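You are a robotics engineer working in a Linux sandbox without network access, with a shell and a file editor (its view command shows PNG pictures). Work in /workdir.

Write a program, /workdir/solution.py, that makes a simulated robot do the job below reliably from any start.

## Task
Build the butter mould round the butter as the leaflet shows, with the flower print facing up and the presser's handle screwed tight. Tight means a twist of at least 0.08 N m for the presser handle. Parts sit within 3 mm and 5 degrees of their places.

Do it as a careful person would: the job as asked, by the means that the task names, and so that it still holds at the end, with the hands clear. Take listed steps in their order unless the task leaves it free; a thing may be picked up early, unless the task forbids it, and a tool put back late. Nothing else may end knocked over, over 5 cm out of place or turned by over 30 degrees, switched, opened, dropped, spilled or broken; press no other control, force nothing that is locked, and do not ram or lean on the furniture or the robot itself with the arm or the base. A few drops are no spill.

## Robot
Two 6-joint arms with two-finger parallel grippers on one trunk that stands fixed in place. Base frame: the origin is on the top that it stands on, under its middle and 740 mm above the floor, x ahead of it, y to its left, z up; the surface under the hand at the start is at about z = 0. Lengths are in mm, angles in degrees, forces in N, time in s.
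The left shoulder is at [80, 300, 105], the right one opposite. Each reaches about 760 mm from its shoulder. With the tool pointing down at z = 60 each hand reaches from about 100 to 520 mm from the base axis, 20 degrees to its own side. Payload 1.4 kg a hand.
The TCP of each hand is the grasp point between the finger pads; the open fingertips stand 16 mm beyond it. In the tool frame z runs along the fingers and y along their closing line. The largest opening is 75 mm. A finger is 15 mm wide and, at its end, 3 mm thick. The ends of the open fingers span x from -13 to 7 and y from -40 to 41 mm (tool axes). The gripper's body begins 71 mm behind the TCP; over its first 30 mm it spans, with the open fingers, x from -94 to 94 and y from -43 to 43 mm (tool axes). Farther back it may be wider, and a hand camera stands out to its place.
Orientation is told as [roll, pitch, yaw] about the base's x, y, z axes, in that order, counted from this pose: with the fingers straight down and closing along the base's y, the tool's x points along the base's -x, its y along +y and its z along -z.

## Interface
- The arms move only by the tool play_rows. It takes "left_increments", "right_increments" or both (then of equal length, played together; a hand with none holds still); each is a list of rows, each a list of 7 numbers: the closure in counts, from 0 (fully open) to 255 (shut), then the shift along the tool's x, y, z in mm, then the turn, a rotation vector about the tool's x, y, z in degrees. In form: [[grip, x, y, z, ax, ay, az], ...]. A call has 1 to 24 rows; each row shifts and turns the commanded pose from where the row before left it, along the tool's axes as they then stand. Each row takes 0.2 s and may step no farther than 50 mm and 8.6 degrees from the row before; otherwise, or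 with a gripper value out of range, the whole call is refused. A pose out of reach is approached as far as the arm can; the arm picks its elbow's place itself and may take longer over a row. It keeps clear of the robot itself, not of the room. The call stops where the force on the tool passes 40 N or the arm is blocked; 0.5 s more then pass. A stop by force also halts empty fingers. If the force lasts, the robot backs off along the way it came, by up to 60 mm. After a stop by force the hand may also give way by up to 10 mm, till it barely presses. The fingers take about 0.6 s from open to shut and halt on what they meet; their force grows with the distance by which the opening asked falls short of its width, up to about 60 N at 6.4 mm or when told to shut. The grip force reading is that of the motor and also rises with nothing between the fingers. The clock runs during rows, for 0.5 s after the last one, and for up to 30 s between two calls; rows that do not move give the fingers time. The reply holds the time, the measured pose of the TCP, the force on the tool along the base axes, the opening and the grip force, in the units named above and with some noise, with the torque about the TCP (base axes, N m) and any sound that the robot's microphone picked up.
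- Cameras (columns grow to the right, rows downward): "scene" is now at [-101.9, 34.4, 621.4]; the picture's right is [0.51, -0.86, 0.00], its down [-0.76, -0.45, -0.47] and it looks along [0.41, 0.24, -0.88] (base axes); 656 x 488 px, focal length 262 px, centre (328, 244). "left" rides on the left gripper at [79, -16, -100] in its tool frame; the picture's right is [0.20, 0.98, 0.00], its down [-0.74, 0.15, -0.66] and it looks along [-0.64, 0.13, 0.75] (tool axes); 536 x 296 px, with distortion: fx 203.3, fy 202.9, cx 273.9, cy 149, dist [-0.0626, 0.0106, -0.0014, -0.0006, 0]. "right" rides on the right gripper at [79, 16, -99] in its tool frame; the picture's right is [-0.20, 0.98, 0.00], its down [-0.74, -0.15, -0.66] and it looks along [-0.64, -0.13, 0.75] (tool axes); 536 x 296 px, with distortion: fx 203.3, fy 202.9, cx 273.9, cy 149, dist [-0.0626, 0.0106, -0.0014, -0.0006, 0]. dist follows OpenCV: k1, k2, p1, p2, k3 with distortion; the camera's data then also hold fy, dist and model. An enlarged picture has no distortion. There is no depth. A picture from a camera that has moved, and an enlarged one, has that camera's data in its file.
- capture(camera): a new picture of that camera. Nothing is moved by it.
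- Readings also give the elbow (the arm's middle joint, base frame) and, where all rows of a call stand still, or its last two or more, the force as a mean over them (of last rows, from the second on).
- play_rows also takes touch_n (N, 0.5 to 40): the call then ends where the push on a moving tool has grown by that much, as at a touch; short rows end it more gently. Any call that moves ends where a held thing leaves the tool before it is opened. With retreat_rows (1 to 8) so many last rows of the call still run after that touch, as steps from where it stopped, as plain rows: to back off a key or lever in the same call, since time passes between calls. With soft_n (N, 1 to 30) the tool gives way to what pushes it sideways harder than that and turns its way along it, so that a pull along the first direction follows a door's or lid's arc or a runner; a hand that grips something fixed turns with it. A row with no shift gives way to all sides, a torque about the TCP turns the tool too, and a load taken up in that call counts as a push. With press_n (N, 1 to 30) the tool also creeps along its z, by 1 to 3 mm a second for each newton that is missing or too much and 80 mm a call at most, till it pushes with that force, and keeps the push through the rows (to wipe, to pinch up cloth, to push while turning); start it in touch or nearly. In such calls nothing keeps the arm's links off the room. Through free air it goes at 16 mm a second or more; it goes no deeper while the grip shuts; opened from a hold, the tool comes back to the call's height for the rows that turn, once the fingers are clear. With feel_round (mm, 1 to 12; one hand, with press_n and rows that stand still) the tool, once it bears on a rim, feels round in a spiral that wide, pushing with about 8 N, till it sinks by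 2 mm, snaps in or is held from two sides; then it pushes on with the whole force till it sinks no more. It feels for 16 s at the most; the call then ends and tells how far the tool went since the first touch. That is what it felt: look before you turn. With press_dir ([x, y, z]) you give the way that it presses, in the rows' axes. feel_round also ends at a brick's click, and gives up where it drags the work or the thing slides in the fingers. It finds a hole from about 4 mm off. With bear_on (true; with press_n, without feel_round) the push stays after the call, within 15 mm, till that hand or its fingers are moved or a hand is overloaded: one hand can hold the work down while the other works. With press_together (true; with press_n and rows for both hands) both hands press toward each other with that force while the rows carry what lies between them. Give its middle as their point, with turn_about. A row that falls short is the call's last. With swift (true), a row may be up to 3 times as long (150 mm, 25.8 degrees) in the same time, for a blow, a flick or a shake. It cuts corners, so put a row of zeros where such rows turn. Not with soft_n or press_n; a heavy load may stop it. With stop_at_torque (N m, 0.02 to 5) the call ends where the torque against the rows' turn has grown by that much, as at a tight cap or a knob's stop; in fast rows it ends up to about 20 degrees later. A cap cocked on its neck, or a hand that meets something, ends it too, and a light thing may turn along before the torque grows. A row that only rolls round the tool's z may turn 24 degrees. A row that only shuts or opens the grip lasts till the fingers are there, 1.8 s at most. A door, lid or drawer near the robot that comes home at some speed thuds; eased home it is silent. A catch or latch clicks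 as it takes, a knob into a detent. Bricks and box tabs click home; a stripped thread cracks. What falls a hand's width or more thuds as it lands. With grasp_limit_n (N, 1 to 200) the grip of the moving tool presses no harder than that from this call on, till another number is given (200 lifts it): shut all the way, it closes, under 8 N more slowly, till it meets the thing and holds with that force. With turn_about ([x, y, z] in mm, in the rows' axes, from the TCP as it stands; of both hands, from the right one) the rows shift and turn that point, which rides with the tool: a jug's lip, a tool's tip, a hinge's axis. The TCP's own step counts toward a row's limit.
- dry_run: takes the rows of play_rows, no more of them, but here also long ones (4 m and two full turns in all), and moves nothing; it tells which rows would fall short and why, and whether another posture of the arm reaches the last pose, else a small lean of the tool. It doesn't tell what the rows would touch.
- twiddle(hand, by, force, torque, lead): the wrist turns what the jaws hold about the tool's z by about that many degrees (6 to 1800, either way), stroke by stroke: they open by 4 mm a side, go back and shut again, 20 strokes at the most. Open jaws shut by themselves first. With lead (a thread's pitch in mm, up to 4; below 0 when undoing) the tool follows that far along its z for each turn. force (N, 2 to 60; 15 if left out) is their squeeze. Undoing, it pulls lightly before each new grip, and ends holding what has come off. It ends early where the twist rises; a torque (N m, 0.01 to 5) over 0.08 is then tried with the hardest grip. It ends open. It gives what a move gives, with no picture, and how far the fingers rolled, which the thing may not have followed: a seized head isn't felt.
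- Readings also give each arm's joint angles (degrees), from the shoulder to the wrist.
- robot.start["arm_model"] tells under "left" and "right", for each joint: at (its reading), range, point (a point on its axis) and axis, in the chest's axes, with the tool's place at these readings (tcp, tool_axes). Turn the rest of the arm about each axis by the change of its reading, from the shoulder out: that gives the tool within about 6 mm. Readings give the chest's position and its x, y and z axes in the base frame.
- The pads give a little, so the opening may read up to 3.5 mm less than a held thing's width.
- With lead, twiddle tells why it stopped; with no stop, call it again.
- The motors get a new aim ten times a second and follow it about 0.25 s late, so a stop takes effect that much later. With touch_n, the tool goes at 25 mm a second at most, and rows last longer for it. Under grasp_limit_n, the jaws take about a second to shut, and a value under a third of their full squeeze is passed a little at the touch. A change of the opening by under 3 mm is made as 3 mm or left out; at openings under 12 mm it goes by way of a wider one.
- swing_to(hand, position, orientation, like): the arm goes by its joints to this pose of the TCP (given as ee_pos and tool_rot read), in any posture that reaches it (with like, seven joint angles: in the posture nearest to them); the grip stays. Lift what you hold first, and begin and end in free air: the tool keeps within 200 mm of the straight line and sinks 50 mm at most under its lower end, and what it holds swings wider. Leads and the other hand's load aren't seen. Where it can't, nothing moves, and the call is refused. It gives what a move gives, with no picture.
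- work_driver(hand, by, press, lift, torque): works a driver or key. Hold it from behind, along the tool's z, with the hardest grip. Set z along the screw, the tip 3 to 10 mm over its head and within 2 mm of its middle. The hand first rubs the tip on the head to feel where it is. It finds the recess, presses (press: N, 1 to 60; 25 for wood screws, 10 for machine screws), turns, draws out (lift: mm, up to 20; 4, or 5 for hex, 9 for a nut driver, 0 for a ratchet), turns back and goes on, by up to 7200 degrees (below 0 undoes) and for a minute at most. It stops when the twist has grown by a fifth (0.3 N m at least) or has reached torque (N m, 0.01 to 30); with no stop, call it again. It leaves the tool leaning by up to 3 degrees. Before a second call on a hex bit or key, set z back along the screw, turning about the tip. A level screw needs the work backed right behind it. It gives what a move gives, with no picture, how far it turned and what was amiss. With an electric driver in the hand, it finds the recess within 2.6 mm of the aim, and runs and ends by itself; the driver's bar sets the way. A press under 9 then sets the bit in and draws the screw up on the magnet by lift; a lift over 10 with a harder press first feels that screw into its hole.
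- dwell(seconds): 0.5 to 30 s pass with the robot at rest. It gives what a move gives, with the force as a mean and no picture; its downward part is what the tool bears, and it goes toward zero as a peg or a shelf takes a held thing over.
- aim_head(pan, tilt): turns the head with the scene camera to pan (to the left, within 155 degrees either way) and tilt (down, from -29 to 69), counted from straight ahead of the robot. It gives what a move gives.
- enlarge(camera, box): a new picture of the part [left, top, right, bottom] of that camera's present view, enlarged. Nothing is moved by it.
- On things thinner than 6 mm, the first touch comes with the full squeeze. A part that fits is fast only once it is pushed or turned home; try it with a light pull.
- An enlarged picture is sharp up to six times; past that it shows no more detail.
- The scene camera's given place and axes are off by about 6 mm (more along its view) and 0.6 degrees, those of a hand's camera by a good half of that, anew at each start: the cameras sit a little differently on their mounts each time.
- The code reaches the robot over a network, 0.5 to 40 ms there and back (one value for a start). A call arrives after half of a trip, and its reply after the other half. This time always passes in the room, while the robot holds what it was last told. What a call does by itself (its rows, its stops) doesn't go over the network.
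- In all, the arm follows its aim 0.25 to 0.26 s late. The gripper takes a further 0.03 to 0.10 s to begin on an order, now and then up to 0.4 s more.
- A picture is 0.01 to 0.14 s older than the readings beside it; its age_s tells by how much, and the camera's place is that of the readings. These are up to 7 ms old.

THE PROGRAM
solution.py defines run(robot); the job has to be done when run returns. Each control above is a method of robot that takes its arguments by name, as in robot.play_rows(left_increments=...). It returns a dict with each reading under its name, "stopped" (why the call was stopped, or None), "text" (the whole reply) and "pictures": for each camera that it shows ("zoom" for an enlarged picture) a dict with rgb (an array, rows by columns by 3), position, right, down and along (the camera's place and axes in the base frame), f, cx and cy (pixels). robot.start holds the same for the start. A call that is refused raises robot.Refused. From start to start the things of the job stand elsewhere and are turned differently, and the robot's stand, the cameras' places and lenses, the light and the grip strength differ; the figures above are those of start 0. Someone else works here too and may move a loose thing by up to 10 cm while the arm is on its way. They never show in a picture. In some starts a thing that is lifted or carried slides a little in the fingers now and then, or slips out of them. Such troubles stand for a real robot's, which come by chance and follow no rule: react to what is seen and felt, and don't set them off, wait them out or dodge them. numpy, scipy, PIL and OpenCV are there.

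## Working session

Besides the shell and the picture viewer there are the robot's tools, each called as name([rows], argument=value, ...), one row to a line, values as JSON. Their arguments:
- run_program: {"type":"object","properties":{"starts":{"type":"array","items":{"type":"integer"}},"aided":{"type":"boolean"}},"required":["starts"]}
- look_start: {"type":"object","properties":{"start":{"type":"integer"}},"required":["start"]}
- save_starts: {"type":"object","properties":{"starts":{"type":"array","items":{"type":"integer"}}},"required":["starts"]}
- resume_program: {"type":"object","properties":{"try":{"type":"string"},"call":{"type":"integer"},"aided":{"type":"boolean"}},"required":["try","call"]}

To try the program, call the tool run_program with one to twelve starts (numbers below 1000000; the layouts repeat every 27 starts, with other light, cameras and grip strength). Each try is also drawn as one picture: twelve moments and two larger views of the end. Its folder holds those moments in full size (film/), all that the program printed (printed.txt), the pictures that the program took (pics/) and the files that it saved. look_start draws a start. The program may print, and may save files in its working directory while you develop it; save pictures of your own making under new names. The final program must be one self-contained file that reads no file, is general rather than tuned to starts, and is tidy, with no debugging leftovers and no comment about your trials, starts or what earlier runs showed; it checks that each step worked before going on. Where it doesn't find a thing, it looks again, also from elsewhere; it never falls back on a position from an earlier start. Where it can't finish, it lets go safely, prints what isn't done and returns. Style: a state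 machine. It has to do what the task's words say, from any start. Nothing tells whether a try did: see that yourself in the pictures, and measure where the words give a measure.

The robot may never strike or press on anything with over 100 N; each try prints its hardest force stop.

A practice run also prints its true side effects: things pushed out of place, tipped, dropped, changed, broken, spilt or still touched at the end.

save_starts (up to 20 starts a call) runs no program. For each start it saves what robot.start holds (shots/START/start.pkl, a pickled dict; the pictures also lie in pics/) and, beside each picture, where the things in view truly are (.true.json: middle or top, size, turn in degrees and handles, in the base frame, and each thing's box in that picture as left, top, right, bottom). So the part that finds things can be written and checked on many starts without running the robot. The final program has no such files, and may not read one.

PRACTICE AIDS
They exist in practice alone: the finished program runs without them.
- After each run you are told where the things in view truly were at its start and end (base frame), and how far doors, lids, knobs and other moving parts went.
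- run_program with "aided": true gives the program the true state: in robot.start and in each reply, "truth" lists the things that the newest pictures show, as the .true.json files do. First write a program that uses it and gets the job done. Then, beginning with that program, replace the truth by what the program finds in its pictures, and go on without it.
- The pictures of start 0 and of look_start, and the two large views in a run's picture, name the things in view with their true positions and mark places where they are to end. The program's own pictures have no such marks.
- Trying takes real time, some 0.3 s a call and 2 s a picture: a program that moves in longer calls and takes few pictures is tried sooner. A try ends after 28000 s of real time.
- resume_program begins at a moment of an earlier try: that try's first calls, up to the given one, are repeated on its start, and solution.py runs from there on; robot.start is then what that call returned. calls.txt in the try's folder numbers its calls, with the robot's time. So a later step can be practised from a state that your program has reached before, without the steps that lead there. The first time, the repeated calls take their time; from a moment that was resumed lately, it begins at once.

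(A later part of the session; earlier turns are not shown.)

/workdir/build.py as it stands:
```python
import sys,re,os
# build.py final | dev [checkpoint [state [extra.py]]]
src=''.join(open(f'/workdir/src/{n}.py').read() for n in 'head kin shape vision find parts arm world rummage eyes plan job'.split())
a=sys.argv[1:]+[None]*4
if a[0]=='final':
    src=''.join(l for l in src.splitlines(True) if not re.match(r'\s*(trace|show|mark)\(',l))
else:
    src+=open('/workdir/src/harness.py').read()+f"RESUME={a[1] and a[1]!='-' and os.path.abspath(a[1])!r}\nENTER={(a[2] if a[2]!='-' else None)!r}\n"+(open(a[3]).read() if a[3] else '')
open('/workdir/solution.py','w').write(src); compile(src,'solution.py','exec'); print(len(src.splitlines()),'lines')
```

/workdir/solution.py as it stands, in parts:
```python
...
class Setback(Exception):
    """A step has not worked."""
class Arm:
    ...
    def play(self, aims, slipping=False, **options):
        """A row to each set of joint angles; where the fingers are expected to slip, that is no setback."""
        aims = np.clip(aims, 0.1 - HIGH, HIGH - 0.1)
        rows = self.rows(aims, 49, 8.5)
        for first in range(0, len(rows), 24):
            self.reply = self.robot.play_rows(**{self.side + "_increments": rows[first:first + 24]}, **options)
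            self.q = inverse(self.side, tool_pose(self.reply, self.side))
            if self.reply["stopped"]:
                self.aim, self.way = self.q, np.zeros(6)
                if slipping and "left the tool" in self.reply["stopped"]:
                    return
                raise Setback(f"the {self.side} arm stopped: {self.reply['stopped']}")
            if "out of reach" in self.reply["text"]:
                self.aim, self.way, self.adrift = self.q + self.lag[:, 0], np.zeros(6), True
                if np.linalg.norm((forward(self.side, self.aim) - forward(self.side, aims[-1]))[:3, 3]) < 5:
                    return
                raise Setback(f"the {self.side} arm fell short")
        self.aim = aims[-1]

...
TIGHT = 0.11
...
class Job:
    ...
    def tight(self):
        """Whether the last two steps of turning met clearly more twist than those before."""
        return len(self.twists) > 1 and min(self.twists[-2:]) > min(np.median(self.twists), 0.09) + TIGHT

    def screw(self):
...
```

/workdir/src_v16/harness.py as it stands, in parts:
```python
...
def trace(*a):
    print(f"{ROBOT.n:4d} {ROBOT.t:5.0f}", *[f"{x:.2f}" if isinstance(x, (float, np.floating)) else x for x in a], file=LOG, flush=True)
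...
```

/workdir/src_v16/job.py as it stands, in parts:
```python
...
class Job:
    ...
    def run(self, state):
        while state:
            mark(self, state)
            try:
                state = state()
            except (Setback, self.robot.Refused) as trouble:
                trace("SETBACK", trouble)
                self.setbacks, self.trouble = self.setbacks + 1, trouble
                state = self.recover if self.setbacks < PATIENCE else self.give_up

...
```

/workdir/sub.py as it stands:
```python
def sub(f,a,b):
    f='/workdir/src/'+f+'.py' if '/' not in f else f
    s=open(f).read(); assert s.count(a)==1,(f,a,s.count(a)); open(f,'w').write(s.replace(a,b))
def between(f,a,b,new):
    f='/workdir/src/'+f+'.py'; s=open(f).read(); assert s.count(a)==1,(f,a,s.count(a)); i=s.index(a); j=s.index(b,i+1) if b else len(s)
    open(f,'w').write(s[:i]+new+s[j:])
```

run_program(starts=[283,284,285,286,287,288,289,290,291,292,293,294])

```text
start 283: the program ran to its end; ended at 1046 s after 820 calls; force stops 0; side effects: none; picture: runs/064_start283/film.png
truly, at the start (base frame, mm): butter mould base middle [441.0, -189.0, 18.0], turned 176.0 degrees; flower print plate middle [163.0, -484.0, 6.0], turned -93.0 degrees; chilled butter block middle [339.0, -558.0, 24.0], turned -69.0 degrees; grooved side board middle [288.0, 6.0, 46.0], turned -88.0 degrees; end board middle [198.0, -45.0, 42.0], turned 2.0 degrees; clamping yoke middle [385.0, 126.0, 21.0], turned -122.0 degrees; grooved side board middle [242.0, 4.0, 46.0], turned -88.0 degrees; end board middle [194.0, 49.0, 42.0], turned 2.0 degrees; clamping yoke middle [436.0, -4.0, 21.0], turned -127.0 degrees; presser plate middle [462.0, -694.0, 15.0], turned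 -171.0 degrees; presser handle middle [289.0, -388.0, 17.0], turned -32.0 degrees; cream crock middle [517.0, 284.0, 97.0], turned -76.0 degrees; butter saucer middle [443.0, -477.0, 6.0], turned -76.0 degrees; board rack middle [242.0, 4.0, 11.0], turned -88.0 degrees; leaflet middle [706.0, -142.0, 133.0], turned -75.0 degrees
truly, at the end (base frame, mm): butter mould base middle [441.0, -189.0, 18.0], turned 176.0 degrees; chilled butter block middle [441.0, -189.0, 64.0], turned -5.0 degrees; grooved side board middle [444.0, -157.0, 58.0], turned -5.0 degrees; end board middle [503.0, -193.0, 62.0], turned -5.0 degrees; clamping yoke middle [524.0, -196.0, 87.0], turned -5.0 degrees; grooved side board middle [438.0, -221.0, 58.0], turned 175.0 degrees; end board middle [380.0, -184.0, 62.0], turned -5.0 degrees; clamping yoke middle [359.0, -182.0, 87.0], turned -5.0 degrees; presser plate middle [441.0, -189.0, 103.0], turned 174.0 degrees; presser handle middle [441.0, -189.0, 130.0], turned -160.0 degrees
The mould is built and its handle is tight.

start 284: the program ran to its end; ended at 1070 s after 817 calls; force stops 0; side effects: none; picture: runs/064_start284/film.png
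truly, at the start (base frame, mm): butter mould base middle [437.0, -196.0, 18.0], turned -98.0 degrees; flower print plate middle [155.0, -169.0, 6.0], turned 27.0 degrees; chilled butter block middle [129.0, -476.0, 24.0], turned 40.0 degrees; grooved side board middle [343.0, 79.0, 46.0], turned -86.0 degrees; end board middle [254.0, 26.0, 42.0], turned 4.0 degrees; clamping yoke middle [166.0, 204.0, 21.0], turned 170.0 degrees; grooved side board middle [297.0, 76.0, 46.0], turned -86.0 degrees; end board middle [248.0, 119.0, 42.0], turned 4.0 degrees; clamping yoke middle [261.0, 307.0, 21.0], turned -121.0 degrees; presser plate middle [200.0, -672.0, 15.0], turned -131.0 degrees; presser handle middle [312.0, -591.0, 17.0], turned -149.0 degrees; butter saucer middle [342.0, -439.0, 6.0], turned -90.0 degrees; cream crock middle [598.0, 280.0, 97.0], turned -90.0 degrees; board rack middle [297.0, 76.0, 11.0], turned -86.0 degrees; leaflet middle [656.0, -126.0, 133.0], turned -92.0 degrees; milk setting bowl middle [587.0, -670.0, 42.0], turned -90.0 degrees
truly, at the end (base frame, mm): butter mould base middle [437.0, -196.0, 18.0], turned -98.0 degrees; chilled butter block middle [436.0, -196.0, 64.0], turned 82.0 degrees; grooved side board middle [405.0, -191.0, 58.0], turned 81.0 degrees; end board middle [428.0, -257.0, 62.0], turned -99.0 degrees; clamping yoke middle [425.0, -278.0, 87.0], turned 81.0 degrees; grooved side board middle [469.0, -201.0, 58.0], turned -99.0 degrees; end board middle [446.0, -135.0, 62.0], turned -99.0 degrees; clamping yoke middle [450.0, -114.0, 87.0], turned -99.0 degrees; presser plate middle [437.0, -197.0, 103.0], turned 80.0 degrees; presser handle middle [437.0, -197.0, 130.0], turned 83.0 degrees
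The mould is built and its handle is tight.

start 285: the program ran to its end; ended at 900 s after 723 calls; force stops 0; side effects: none; picture: runs/064_start285/film.png
truly, at the start (base frame, mm): butter mould base middle [263.0, -75.0, 18.0], turned -23.0 degrees; flower print plate middle [464.0, -65.0, 6.0], turned -87.0 degrees; chilled butter block middle [264.0, -321.0, 24.0], turned 86.0 degrees; grooved side board middle [337.0, 241.0, 46.0], turned -92.0 degrees; end board middle [243.0, 197.0, 42.0], turned -2.0 degrees; clamping yoke middle [99.0, 97.0, 21.0], turned -167.0 degrees; grooved side board middle [291.0, 243.0, 46.0], turned -92.0 degrees; end board middle [246.0, 291.0, 42.0], turned -2.0 degrees; clamping yoke middle [163.0, 221.0, 21.0], turned 27.0 degrees; presser plate middle [338.0, -465.0, 15.0], turned -76.0 degrees; presser handle middle [461.0, -455.0, 17.0], turned -45.0 degrees; butter saucer middle [413.0, -287.0, 6.0], turned -79.0 degrees; board rack middle [291.0, 243.0, 11.0], turned -92.0 degrees; cream crock middle [528.0, 468.0, 97.0], turned -79.0 degrees; leaflet middle [615.0, 101.0, 133.0], turned -87.0 degrees; milk setting bowl middle [697.0, -467.0, 42.0], turned -79.0 degrees
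truly, at the end (base frame, mm): butter mould base middle [263.0, -75.0, 18.0], turned -23.0 degrees; chilled butter block middle [262.0, -75.0, 64.0], turned 156.0 degrees; grooved side board middle [276.0, -45.0, 58.0], turned -23.0 degrees; end board middle [206.0, -50.0, 62.0], turned -24.0 degrees; clamping yoke middle [187.0, -42.0, 87.0], turned 157.0 degrees; grooved side board middle [250.0, -104.0, 58.0], turned 157.0 degrees; end board middle [320.0, -99.0, 62.0], turned -24.0 degrees; clamping yoke middle [339.0, -107.0, 87.0], turned -23.0 degrees; presser plate middle [262.0, -74.0, 103.0], turned -25.0 degrees; presser handle middle [262.0, -74.0, 130.0], turned 96.0 degrees
The mould is built and its handle is tight.

start 286: the program ran to its end; ended at 1012 s after 802 calls; force stops 0; side effects: none; picture: runs/064_start286/film.png
truly, at the start (base frame, mm): butter mould base middle [295.0, 129.0, 18.0], turned 154.0 degrees; flower print plate middle [199.0, -36.0, 6.0], turned -69.0 degrees; chilled butter block middle [405.0, -117.0, 28.0], turned 66.0 degrees; grooved side board middle [468.0, 354.0, 46.0], turned -104.0 degrees; end board middle [368.0, 330.0, 42.0], turned -14.0 degrees; clamping yoke middle [173.0, 460.0, 21.0], turned 141.0 degrees; grooved side board middle [424.0, 365.0, 46.0], turned -104.0 degrees; end board middle [390.0, 421.0, 42.0], turned -14.0 degrees; clamping yoke middle [418.0, 595.0, 21.0], turned -99.0 degrees; presser plate middle [225.0, -253.0, 15.0], turned 173.0 degrees; presser handle middle [341.0, -241.0, 17.0], turned -11.0 degrees; milk setting bowl middle [507.0, -406.0, 42.0], turned -103.0 degrees; butter saucer middle [412.0, -108.0, 6.0], turned -129.0 degrees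; board rack middle [424.0, 365.0, 11.0], turned -104.0 degrees; leaflet middle [657.0, -20.0, 133.0], turned -102.0 degrees
truly, at the end (base frame, mm): butter mould base middle [295.0, 129.0, 18.0], turned 154.0 degrees; flower print plate middle [296.0, 129.0, 34.0], turned -26.0 degrees; chilled butter block middle [295.0, 129.0, 64.0], turned 153.0 degrees; grooved side board middle [310.0, 158.0, 58.0], turned -27.0 degrees; end board middle [351.0, 101.0, 62.0], turned 153.0 degrees; clamping yoke middle [369.0, 92.0, 87.0], turned 153.0 degrees; grooved side board middle [281.0, 100.0, 58.0], turned 153.0 degrees; end board middle [240.0, 156.0, 62.0], turned 153.0 degrees; clamping yoke middle [222.0, 166.0, 87.0], turned 153.0 degrees; presser plate middle [296.0, 129.0, 103.0], turned -28.0 degrees; presser handle middle [296.0, 129.0, 130.0], turned -59.0 degrees
The mould is built and its handle is tight.

start 287: the program ran to its end; ended at 1031 s after 802 calls; force stops 0; side effects: none; picture: runs/064_start287/film.png
truly, at the start (base frame, mm): butter mould base middle [442.0, 178.0, 18.0], turned 64.0 degrees; flower print plate middle [205.0, 63.0, 6.0], turned -67.0 degrees; chilled butter block middle [265.0, 182.0, 24.0], turned -112.0 degrees; grooved side board middle [553.0, 455.0, 46.0], turned -101.0 degrees; end board middle [454.0, 427.0, 42.0], turned -11.0 degrees; clamping yoke middle [321.0, 567.0, 21.0], turned 27.0 degrees; grooved side board middle [508.0, 464.0, 46.0], turned -101.0 degrees; end board middle [472.0, 519.0, 42.0], turned -11.0 degrees; clamping yoke middle [221.0, 404.0, 21.0], turned 173.0 degrees; presser plate middle [130.0, -106.0, 15.0], turned 139.0 degrees; presser handle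 middle [357.0, -189.0, 17.0], turned -71.0 degrees; milk setting bowl middle [531.0, -328.0, 42.0], turned -104.0 degrees; butter saucer middle [348.0, -46.0, 6.0], turned -104.0 degrees; board rack middle [508.0, 464.0, 11.0], turned -101.0 degrees
truly, at the end (base frame, mm): butter mould base middle [442.0, 178.0, 18.0], turned 64.0 degrees; grooved side board middle [413.0, 192.0, 58.0], turned 64.0 degrees; end board middle [415.0, 123.0, 62.0], turned -116.0 degrees; clamping yoke middle [406.0, 103.0, 87.0], turned -116.0 degrees; grooved side board middle [470.0, 164.0, 58.0], turned -116.0 degrees; end board middle [468.0, 233.0, 62.0], turned -116.0 degrees; clamping yoke middle [479.0, 252.0, 87.0], turned 64.0 degrees; presser plate middle [442.0, 178.0, 103.0], turned 63.0 degrees; presser handle middle [442.0, 178.0, 130.0], turned -76.0 degrees
The mould is built and its handle is tight.

start 288: the program ran to its end; ended at 1061 s after 857 calls; force stops 0; side effects: none; picture: runs/064_start288/film.png
truly, at the start (base frame, mm): butter mould base middle [259.0, -223.0, 18.0], turned -85.0 degrees; flower print plate middle [112.0, -468.0, 6.0], turned 134.0 degrees; chilled butter block middle [433.0, -261.0, 24.0], turned 134.0 degrees; grooved side board middle [259.0, 90.0, 46.0], turned -76.0 degrees; end board middle [180.0, 23.0, 42.0], turned 14.0 degrees; clamping yoke middle [411.0, -161.0, 21.0], turned -61.0 degrees; grooved side board middle [214.0, 79.0, 46.0], turned -76.0 degrees; end board middle [158.0, 114.0, 42.0], turned 14.0 degrees; clamping yoke middle [252.0, 272.0, 21.0], turned 50.0 degrees; presser plate middle [156.0, -606.0, 15.0], turned 25.0 degrees; presser handle middle [406.0,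 -690.0, 17.0], turned -177.0 degrees; butter saucer middle [392.0, -450.0, 6.0], turned -82.0 degrees; cream crock middle [548.0, 298.0, 97.0], turned -82.0 degrees; board rack middle [214.0, 79.0, 11.0], turned -76.0 degrees; leaflet middle [651.0, -146.0, 133.0], turned -89.0 degrees; milk setting bowl middle [666.0, -645.0, 42.0], turned -82.0 degrees
truly, at the end (base frame, mm): butter mould base middle [259.0, -223.0, 18.0], turned -86.0 degrees; flower print plate middle [259.0, -224.0, 34.0], turned -86.0 degrees; chilled butter block middle [258.0, -223.0, 64.0], turned -86.0 degrees; grooved side board middle [226.0, -225.0, 58.0], turned 94.0 degrees; end board middle [254.0, -161.0, 62.0], turned -86.0 degrees; clamping yoke middle [265.0, -306.0, 87.0], turned -86.0 degrees; grooved side board middle [291.0, -221.0, 58.0], turned -86.0 degrees; end board middle [263.0, -285.0, 62.0], turned -86.0 degrees; clamping yoke middle [253.0, -140.0, 87.0], turned -86.0 degrees; presser plate middle [259.0, -222.0, 103.0], turned -88.0 degrees; presser handle middle [259.0, -222.0, 130.0], turned -134.0 degrees
The mould is built and its handle is tight.

start 289: the program ran to its end; ended at 992 s after 804 calls; force stops 0; side effects: none; picture: runs/064_start289/film.png
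truly, at the start (base frame, mm): butter mould base middle [293.0, 56.0, 18.0], turned -96.0 degrees; flower print plate middle [102.0, -94.0, 6.0], turned -144.0 degrees; chilled butter block middle [462.0, 7.0, 24.0], turned 65.0 degrees; grooved side board middle [424.0, 310.0, 46.0], turned -84.0 degrees; end board middle [338.0, 253.0, 42.0], turned 6.0 degrees; clamping yoke middle [154.0, 166.0, 21.0], turned 171.0 degrees; grooved side board middle [379.0, 305.0, 46.0], turned -84.0 degrees; end board middle [328.0, 347.0, 42.0], turned 6.0 degrees; clamping yoke middle [204.0, 408.0, 21.0], turned -164.0 degrees; presser plate middle [212.0, -306.0, 15.0], turned 71.0 degrees; presser handle middle [223.0, -195.0, 17.0], turned -14.0 degrees; board rack middle [379.0, 305.0, 11.0], turned -84.0 degrees; butter saucer middle [333.0, -189.0, 6.0], turned -96.0 degrees; milk setting bowl middle [553.0, -444.0, 42.0], turned -96.0 degrees; cream crock middle [661.0, 500.0, 97.0], turned -96.0 degrees; leaflet middle [646.0, -33.0, 133.0], turned -101.0 degrees
truly, at the end (base frame, mm): butter mould base middle [293.0, 56.0, 18.0], turned -96.0 degrees; flower print plate middle [294.0, 55.0, 34.0], turned -96.0 degrees; chilled butter block middle [293.0, 56.0, 64.0], turned 85.0 degrees; grooved side board middle [326.0, 52.0, 58.0], turned -96.0 degrees; end board middle [300.0, 117.0, 62.0], turned 83.0 degrees; clamping yoke middle [285.0, -27.0, 87.0], turned 84.0 degrees; grooved side board middle [261.0, 60.0, 58.0], turned 84.0 degrees; end board middle [286.0, -5.0, 62.0], turned -97.0 degrees; clamping yoke middle [303.0, 139.0, 87.0], turned -96.0 degrees; presser plate middle [294.0, 57.0, 103.0], turned -98.0 degrees; presser handle middle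 [294.0, 57.0, 130.0], turned -173.0 degrees
The mould is built and its handle is tight.

start 290: the program ran to its end; ended at 1230 s after 952 calls; force stops 0; side effects: none; picture: runs/064_start290/film.png
truly, at the start (base frame, mm): butter mould base middle [423.0, -207.0, 18.0], turned 115.0 degrees; flower print plate middle [204.0, -281.0, 6.0], turned -64.0 degrees; chilled butter block middle [97.0, -459.0, 24.0], turned 80.0 degrees; grooved side board middle [240.0, 48.0, 46.0], turned -96.0 degrees; end board middle [144.0, 11.0, 42.0], turned -6.0 degrees; clamping yoke middle [372.0, 357.0, 21.0], turned 108.0 degrees; grooved side board middle [194.0, 53.0, 46.0], turned -96.0 degrees; end board middle [153.0, 104.0, 42.0], turned -6.0 degrees; clamping yoke middle [415.0, 89.0, 21.0], turned 91.0 degrees; presser plate middle [205.0, -572.0, 15.0], turned 161.0 degrees; presser handle middle [360.0, -616.0, 17.0], turned 158.0 degrees; butter saucer middle [332.0, -444.0, 6.0], turned -94.0 degrees; cream crock middle [633.0, 258.0, 97.0], turned -94.0 degrees; leaflet middle [661.0, -288.0, 133.0], turned -93.0 degrees; board rack middle [194.0, 53.0, 11.0], turned -96.0 degrees; milk setting bowl middle [562.0, -689.0, 42.0], turned -94.0 degrees
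truly, at the end (base frame, mm): butter mould base middle [423.0, -207.0, 18.0], turned 114.0 degrees; chilled butter block middle [421.0, -207.0, 64.0], turned -67.0 degrees; grooved side board middle [452.0, -194.0, 58.0], turned -66.0 degrees; end board middle [397.0, -151.0, 62.0], turned -66.0 degrees; clamping yoke middle [457.0, -283.0, 87.0], turned 114.0 degrees; grooved side board middle [393.0, -220.0, 58.0], turned 114.0 degrees; end board middle [449.0, -263.0, 62.0], turned -66.0 degrees; clamping yoke middle [388.0, -131.0, 87.0], turned 114.0 degrees; presser plate middle [422.0, -206.0, 103.0], turned -68.0 degrees; presser handle middle [422.0, -206.0, 130.0], turned 81.0 degrees
The mould is built and its handle is tight.

start 291: the program ran to its end; ended at 1110 s after 870 calls; force stops 0; side effects: none; picture: runs/064_start291/film.png
truly, at the start (base frame, mm): butter mould base middle [327.0, 22.0, 18.0], turned -61.0 degrees; flower print plate middle [186.0, -211.0, 6.0], turned -170.0 degrees; chilled butter block middle [212.0, -408.0, 24.0], turned 112.0 degrees; grooved side board middle [320.0, 283.0, 46.0], turned -84.0 degrees; end board middle [234.0, 227.0, 42.0], turned 6.0 degrees; clamping yoke middle [452.0, 329.0, 21.0], turned -148.0 degrees; grooved side board middle [275.0, 278.0, 46.0], turned -84.0 degrees; end board middle [224.0, 320.0, 42.0], turned 6.0 degrees; clamping yoke middle [379.0, 476.0, 21.0], turned -24.0 degrees; presser plate middle [386.0, -448.0, 15.0], turned 84.0 degrees; presser handle middle [250.0, -271.0, 17.0], turned 102.0 degrees; butter saucer middle [371.0, -219.0, 6.0], turned -84.0 degrees; board rack middle [275.0, 278.0, 11.0], turned -84.0 degrees; cream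 crock middle [548.0, 524.0, 97.0], turned -84.0 degrees; leaflet middle [660.0, 179.0, 133.0], turned -89.0 degrees; milk setting bowl middle [639.0, -422.0, 42.0], turned -84.0 degrees
truly, at the end (base frame, mm): butter mould base middle [327.0, 22.0, 18.0], turned -61.0 degrees; chilled butter block middle [327.0, 21.0, 64.0], turned 119.0 degrees; grooved side board middle [356.0, 38.0, 58.0], turned -61.0 degrees; end board middle [357.0, -32.0, 62.0], turned -61.0 degrees; clamping yoke middle [287.0, 95.0, 87.0], turned -61.0 degrees; grooved side board middle [299.0, 7.0, 58.0], turned 119.0 degrees; end board middle [297.0, 76.0, 62.0], turned -61.0 degrees; clamping yoke middle [368.0, -50.0, 87.0], turned -61.0 degrees; presser plate middle [328.0, 21.0, 103.0], turned -63.0 degrees; presser handle middle [328.0, 21.0, 130.0], turned 177.0 degrees
The mould is built and its handle is tight.

start 292: the program ran to its end; ended at 1174 s after 888 calls; force stops 0; side effects: none; picture: runs/064_start292/film.png
truly, at the start (base frame, mm): butter mould base middle [400.0, 23.0, 18.0], turned -24.0 degrees; flower print plate middle [169.0, -34.0, 6.0], turned 66.0 degrees; chilled butter block middle [302.0, -450.0, 24.0], turned -4.0 degrees; grooved side board middle [417.0, 279.0, 46.0], turned -103.0 degrees; end board middle [317.0, 254.0, 42.0], turned -13.0 degrees; clamping yoke middle [188.0, 468.0, 21.0], turned -31.0 degrees; grooved side board middle [372.0, 290.0, 46.0], turned -103.0 degrees; end board middle [338.0, 346.0, 42.0], turned -13.0 degrees; clamping yoke middle [332.0, 486.0, 21.0], turned 177.0 degrees; presser plate middle [189.0, -320.0, 15.0], turned -72.0 degrees; presser handle middle [287.0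, -364.0, 17.0], turned 173.0 degrees; board rack middle [372.0, 290.0, 11.0], turned -103.0 degrees; butter saucer middle [347.0, -240.0, 6.0], turned -90.0 degrees; milk setting bowl middle [593.0, -469.0, 42.0], turned -90.0 degrees; cream crock middle [599.0, 481.0, 97.0], turned -90.0 degrees; leaflet middle [686.0, -25.0, 133.0], turned -91.0 degrees
truly, at the end (base frame, mm): butter mould base middle [400.0, 23.0, 18.0], turned -24.0 degrees; chilled butter block middle [398.0, 23.0, 64.0], turned 157.0 degrees; grooved side board middle [412.0, 52.0, 58.0], turned -24.0 degrees; end board middle [343.0, 48.0, 62.0], turned -24.0 degrees; clamping yoke middle [323.0, 57.0, 87.0], turned -24.0 degrees; grooved side board middle [386.0, -7.0, 58.0], turned 156.0 degrees; end board middle [455.0, -2.0, 62.0], turned -24.0 degrees; clamping yoke middle [475.0, -11.0, 87.0], turned -24.0 degrees; presser plate middle [398.0, 23.0, 103.0], turned 154.0 degrees; presser handle middle [398.0, 23.0, 130.0], turned 112.0 degrees
The mould is built and its handle is tight.

start 293: the program ran to its end; ended at 1109 s after 858 calls; force stops 0; side effects: none; picture: runs/064_start293/film.png
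truly, at the start (base frame, mm): butter mould base middle [398.0, 187.0, 18.0], turned -19.0 degrees; flower print plate middle [149.0, -6.0, 6.0], turned 99.0 degrees; chilled butter block middle [257.0, -64.0, 24.0], turned -101.0 degrees; grooved side board middle [453.0, 466.0, 46.0], turned -110.0 degrees; end board middle [350.0, 454.0, 42.0], turned -20.0 degrees; clamping yoke middle [524.0, 490.0, 21.0], turned 171.0 degrees; grooved side board middle [409.0, 482.0, 46.0], turned -110.0 degrees; end board middle [383.0, 543.0, 42.0], turned -20.0 degrees; clamping yoke middle [444.0, 745.0, 21.0], turned -63.0 degrees; presser plate middle [53.0, -125.0, 15.0], turned 51.0 degrees; presser handle middle [269.0, -235.0, 17.0], turned -39.0 degrees; milk setting bowl middle [534.0, -302.0, 42.0], turned -102.0 degrees; board rack middle [409.0, 482.0, 11.0], turned -110.0 degrees; butter saucer middle [342.0, -27.0, 6.0], turned -102.0 degrees
truly, at the end (base frame, mm): butter mould base middle [398.0, 187.0, 18.0], turned -19.0 degrees; grooved side board middle [409.0, 218.0, 58.0], turned -20.0 degrees; end board middle [340.0, 209.0, 62.0], turned -20.0 degrees; clamping yoke middle [319.0, 216.0, 87.0], turned 160.0 degrees; grooved side board middle [387.0, 157.0, 58.0], turned 160.0 degrees; end board middle [456.0, 167.0, 62.0], turned 160.0 degrees; clamping yoke middle [476.0, 160.0, 87.0], turned -20.0 degrees; presser plate middle [397.0, 188.0, 103.0], turned 159.0 degrees; presser handle middle [397.0, 188.0, 130.0], turned -164.0 degrees
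The mould is built and its handle is tight.

start 294: the program ran to its end; ended at 1100 s after 846 calls; force stops 0; side effects: none; picture: runs/064_start294/film.png
truly, at the start (base frame, mm): butter mould base middle [300.0, -186.0, 18.0], turned 18.0 degrees; flower print plate middle [487.0, -554.0, 6.0], turned -133.0 degrees; chilled butter block middle [494.0, -190.0, 24.0], turned -86.0 degrees; grooved side board middle [343.0, 160.0, 46.0], turned -52.0 degrees; end board middle [300.0, 66.0, 42.0], turned 38.0 degrees; clamping yoke middle [254.0, -71.0, 21.0], turned 117.0 degrees; grooved side board middle [307.0, 131.0, 46.0], turned -52.0 degrees; end board middle [242.0, 140.0, 42.0], turned 38.0 degrees; clamping yoke middle [258.0, 335.0, 21.0], turned -156.0 degrees; presser plate middle [195.0, -441.0, 15.0], turned 123.0 degrees; presser handle middle [336.0, -418.0, 17.0], turned 73.0 degrees; board rack middle [307.0, 131.0, 11.0], turned -52.0 degrees; cream crock middle [522.0, 414.0, 97.0], turned -78.0 degrees; butter saucer middle [428.0, -344.0, 6.0], turned -78.0 degrees; leaflet middle [646.0, 2.0, 133.0], turned -64.0 degrees
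truly, at the end (base frame, mm): butter mould base middle [300.0, -186.0, 18.0], turned 18.0 degrees; chilled butter block middle [300.0, -185.0, 64.0], turned -162.0 degrees; grooved side board middle [290.0, -156.0, 58.0], turned 18.0 degrees; end board middle [241.0, -205.0, 62.0], turned 18.0 degrees; clamping yoke middle [379.0, -161.0, 87.0], turned 18.0 degrees; grooved side board middle [310.0, -217.0, 58.0], turned -162.0 degrees; end board middle [358.0, -167.0, 62.0], turned 18.0 degrees; clamping yoke middle [221.0, -212.0, 87.0], turned -162.0 degrees; presser plate middle [299.0, -187.0, 103.0], turned -164.0 degrees; presser handle middle [299.0, -187.0, 130.0], turned -134.0 degrees
The mould is built and its handle is tight.
```

```bash
cd /workdir; tail -3 runs/064_start290/calls.txt | cut -c1-250; grep -c "" runs/064_*/calls.txt | tr '\n' ' '; echo; grep -H -i "left the tool\|stopped\|thud\|crack" runs/064_*/calls.txt | cut -c1-200 | head -20; ls runs/064_start290 runs/064_start290/film
```

```text
950 1220.6 s play_rows
951 1226.0 s play_rows
952 1229.6 s play_rows
runs/064_start283/calls.txt:820 runs/064_start284/calls.txt:817 runs/064_start285/calls.txt:723 runs/064_start286/calls.txt:802 runs/064_start287/calls.txt:802 runs/064_start288/calls.txt:857 runs/064_start289/calls.txt:804 runs/064_start290/calls.txt:952 runs/064_start291/calls.txt:870 runs/064_start292/calls.txt:888 runs/064_start293/calls.txt:858 runs/064_start294/calls.txt:846 
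runs/064_start290:
calls.txt
film
film.png
pics
printed.txt
solution.py

runs/064_start290/film:
00_0s.png
01_39s.png
02_88s.png
03_132s.png
04_187s.png
05_290s.png
06_410s.png
07_643s.png
08_753s.png
09_882s.png
10_1088s.png
11_1230s.png
```

View /workdir/runs/064_start287/film.png

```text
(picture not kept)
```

```bash
cd /workdir; for d in runs/06[23]_*; do echo -n "${d##*start}: "; grep " stroke " $d/log.txt | tail -2 | sed 's/.*stroke *\([-0-9.]*\) [0-9]* \(\[[^]]*\]\).*/h\1 \2/' | tr -s ' ' | tr '\n' ' '; echo; done; python3 - <<'E'
import glob,os,re
for d in sorted(glob.glob('runs/064_*')):
    f=sorted(int(os.path.basename(x).split('_')[0]) for x in glob.glob(d+'/pics/*_scene.png'))
    print(d[-3:],f)
E
```

```text
254: h2.64 [6 5 7 6 6 4 6 7] h1.79 [ 7 5 2 8 7 9 19 21] 
255: h2.17 [ 6 9 3 7 5 10 4 3] h1.73 [ 7 4 9 13 17 13 41 32] 
261: h2.27 [6 5 5 3 5 7 6 7] h0.92 [ 7 6 7 -3 12 16 21 37] 
262: h2.90 [9 4 5 3 4 3 5 9] h0.34 [ 5 9 1 7 5 13 17 26] 
263: h3.43 [6 7 5 6 7 6 8 7] h1.17 [ 7 10 9 12 14 17 44 31] 
264: h2.26 [ 6 6 6 6 6 10 4 11] h3.42 [ 4 7 4 4 7 18 22 25] 
265: h2.29 [ 9 9 10 5 8 4 3 3] h1.75 [ 2 10 4 8 7 10 22 40] 
266: h3.07 [5 7 5 5 4 7 7 1] h0.33 [ 6 7 4 3 5 9 17 17] 
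267: h2.84 [2 3 2 5 8 8 5 7] h1.71 [ 3 5 7 -1 14 10 19 34] 
268: h2.34 [4 5 6 9 5 2 7 1] h1.05 [ 6 1 15 16 25 15 28 18] 
269: h1.00 [6 6 6 5 6 8 6 6] h1.36 [ 6 6 10 1 11 12 21 35] 
282: h2.66 [3 7 5 8 7 5 4 6] h1.55 [11 7 9 6 12 14 39 30] 
270: h2.62 [7 5 7 3 2 4 5 9] h1.44 [ 5 5 9 8 13 16 23 27] 
271: h0.91 [ 7 6 6 10 0 6 8 7] h0.79 [ 6 8 9 14 23 13 50 32] 
272: h1.92 [ 7 11 7 10 8 15 18 37] h0.57 [11 7 10 8 15 18 37 33] 
273: h3.58 [10 7 5 8 11 10 6 6] h1.22 [ 6 6 8 8 12 19 20 27] 
274: h2.52 [8 4 8 4 4 4 4 2] h2.23 [ 2 6 7 8 12 13 25 22] 
275: h2.77 [6 4 6 8 5 5 3 4] h0.80 [ 4 8 6 9 20 14 27 22] 
276: h2.35 [ 5 5 10 7 5 1 5 3] h2.11 [ 8 10 5 12 19 18 19 23] 
277: h1.54 [ 3 -1 3 6 5 7 7 9] h2.77 [ 4 8 4 7 10 10 21 41] 
278: h1.32 [7 7 8 9 7 5 4 8] h1.17 [11 7 8 9 10 16 22 39] 
279: h2.80 [10 10 10 9 8 3 4 7] h1.81 [ 4 8 6 6 7 12 22 33] 
280: h2.84 [7 8 8 8 8 7 2 6] h0.99 [ 6 8 9 14 20 15 34 24] 
281: h3.16 [3 7 7 6 7 1 7 7] h2.00 [ 8 6 7 9 14 15 34 26] 
283 [0, 19]
284 [0, 19]
285 [0, 18]
286 [0, 19]
287 [0, 19]
288 [0, 19, 44, 173]
289 [0, 19]
290 [0, 19, 174]
291 [0, 19, 351]
292 [0, 19, 138]
293 [0, 19]
294 [0, 19]
```

```bash
cd /workdir; PYTHONPATH=. python3 - <<'E'
from sub import *
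sub('job','''        """Whether the last two steps of turning met clearly more twist than those before."""
        return len(self.twists) > 1 and min(self.twists[-2:]) > min(np.median(self.twists), 0.09) + TIGHT
''','''        """Whether the twist has risen clearly over that of free turning, in each of the last two steps and over the last four."""
        rise = [reading - min(np.median(self.twists), 0.09) for reading in self.twists[-4:]]
        return len(rise) > 1 and min(rise[-2:]) > TIGHT and sum(rise) > 4 * TIGHT
''')
sub('job','''                trace("SETBACK", trouble)
''','''                trace("SETBACK", trouble)
                print(f"A step has not worked: {trouble}.")
''')
sub('arm','''raise Setback(f"the {self.side} arm stopped: {self.reply['stopped']}")''','''raise Setback(f"the arm {self.reply['stopped'].split(';')[0]}")''')
E
grep -h "arm stopped" runs/0[3-6]*/log.txt | sed 's/.*arm stopped: //; s/[0-9.]\+/N/g' | cut -c1-110 | sort | uniq -c
python3 build.py final; python3 lint.py | head -3; cp solution.py final_v17.py; cp -r src src_v17
```

```text
      5 out of reach
     10 stopped in row N (left hand): the held thing left the tool; the commanded pose is now the measured one
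     10 stopped in row N (right hand): the held thing left the tool; the commanded pose is now the measured one
2519 lines
longest [138, 138, 139, 140, 140] 130702
125 # ---------------------------------------------------------------- shapes
306 # ---------------------------------------------------------------- fitting shapes to pictures
```

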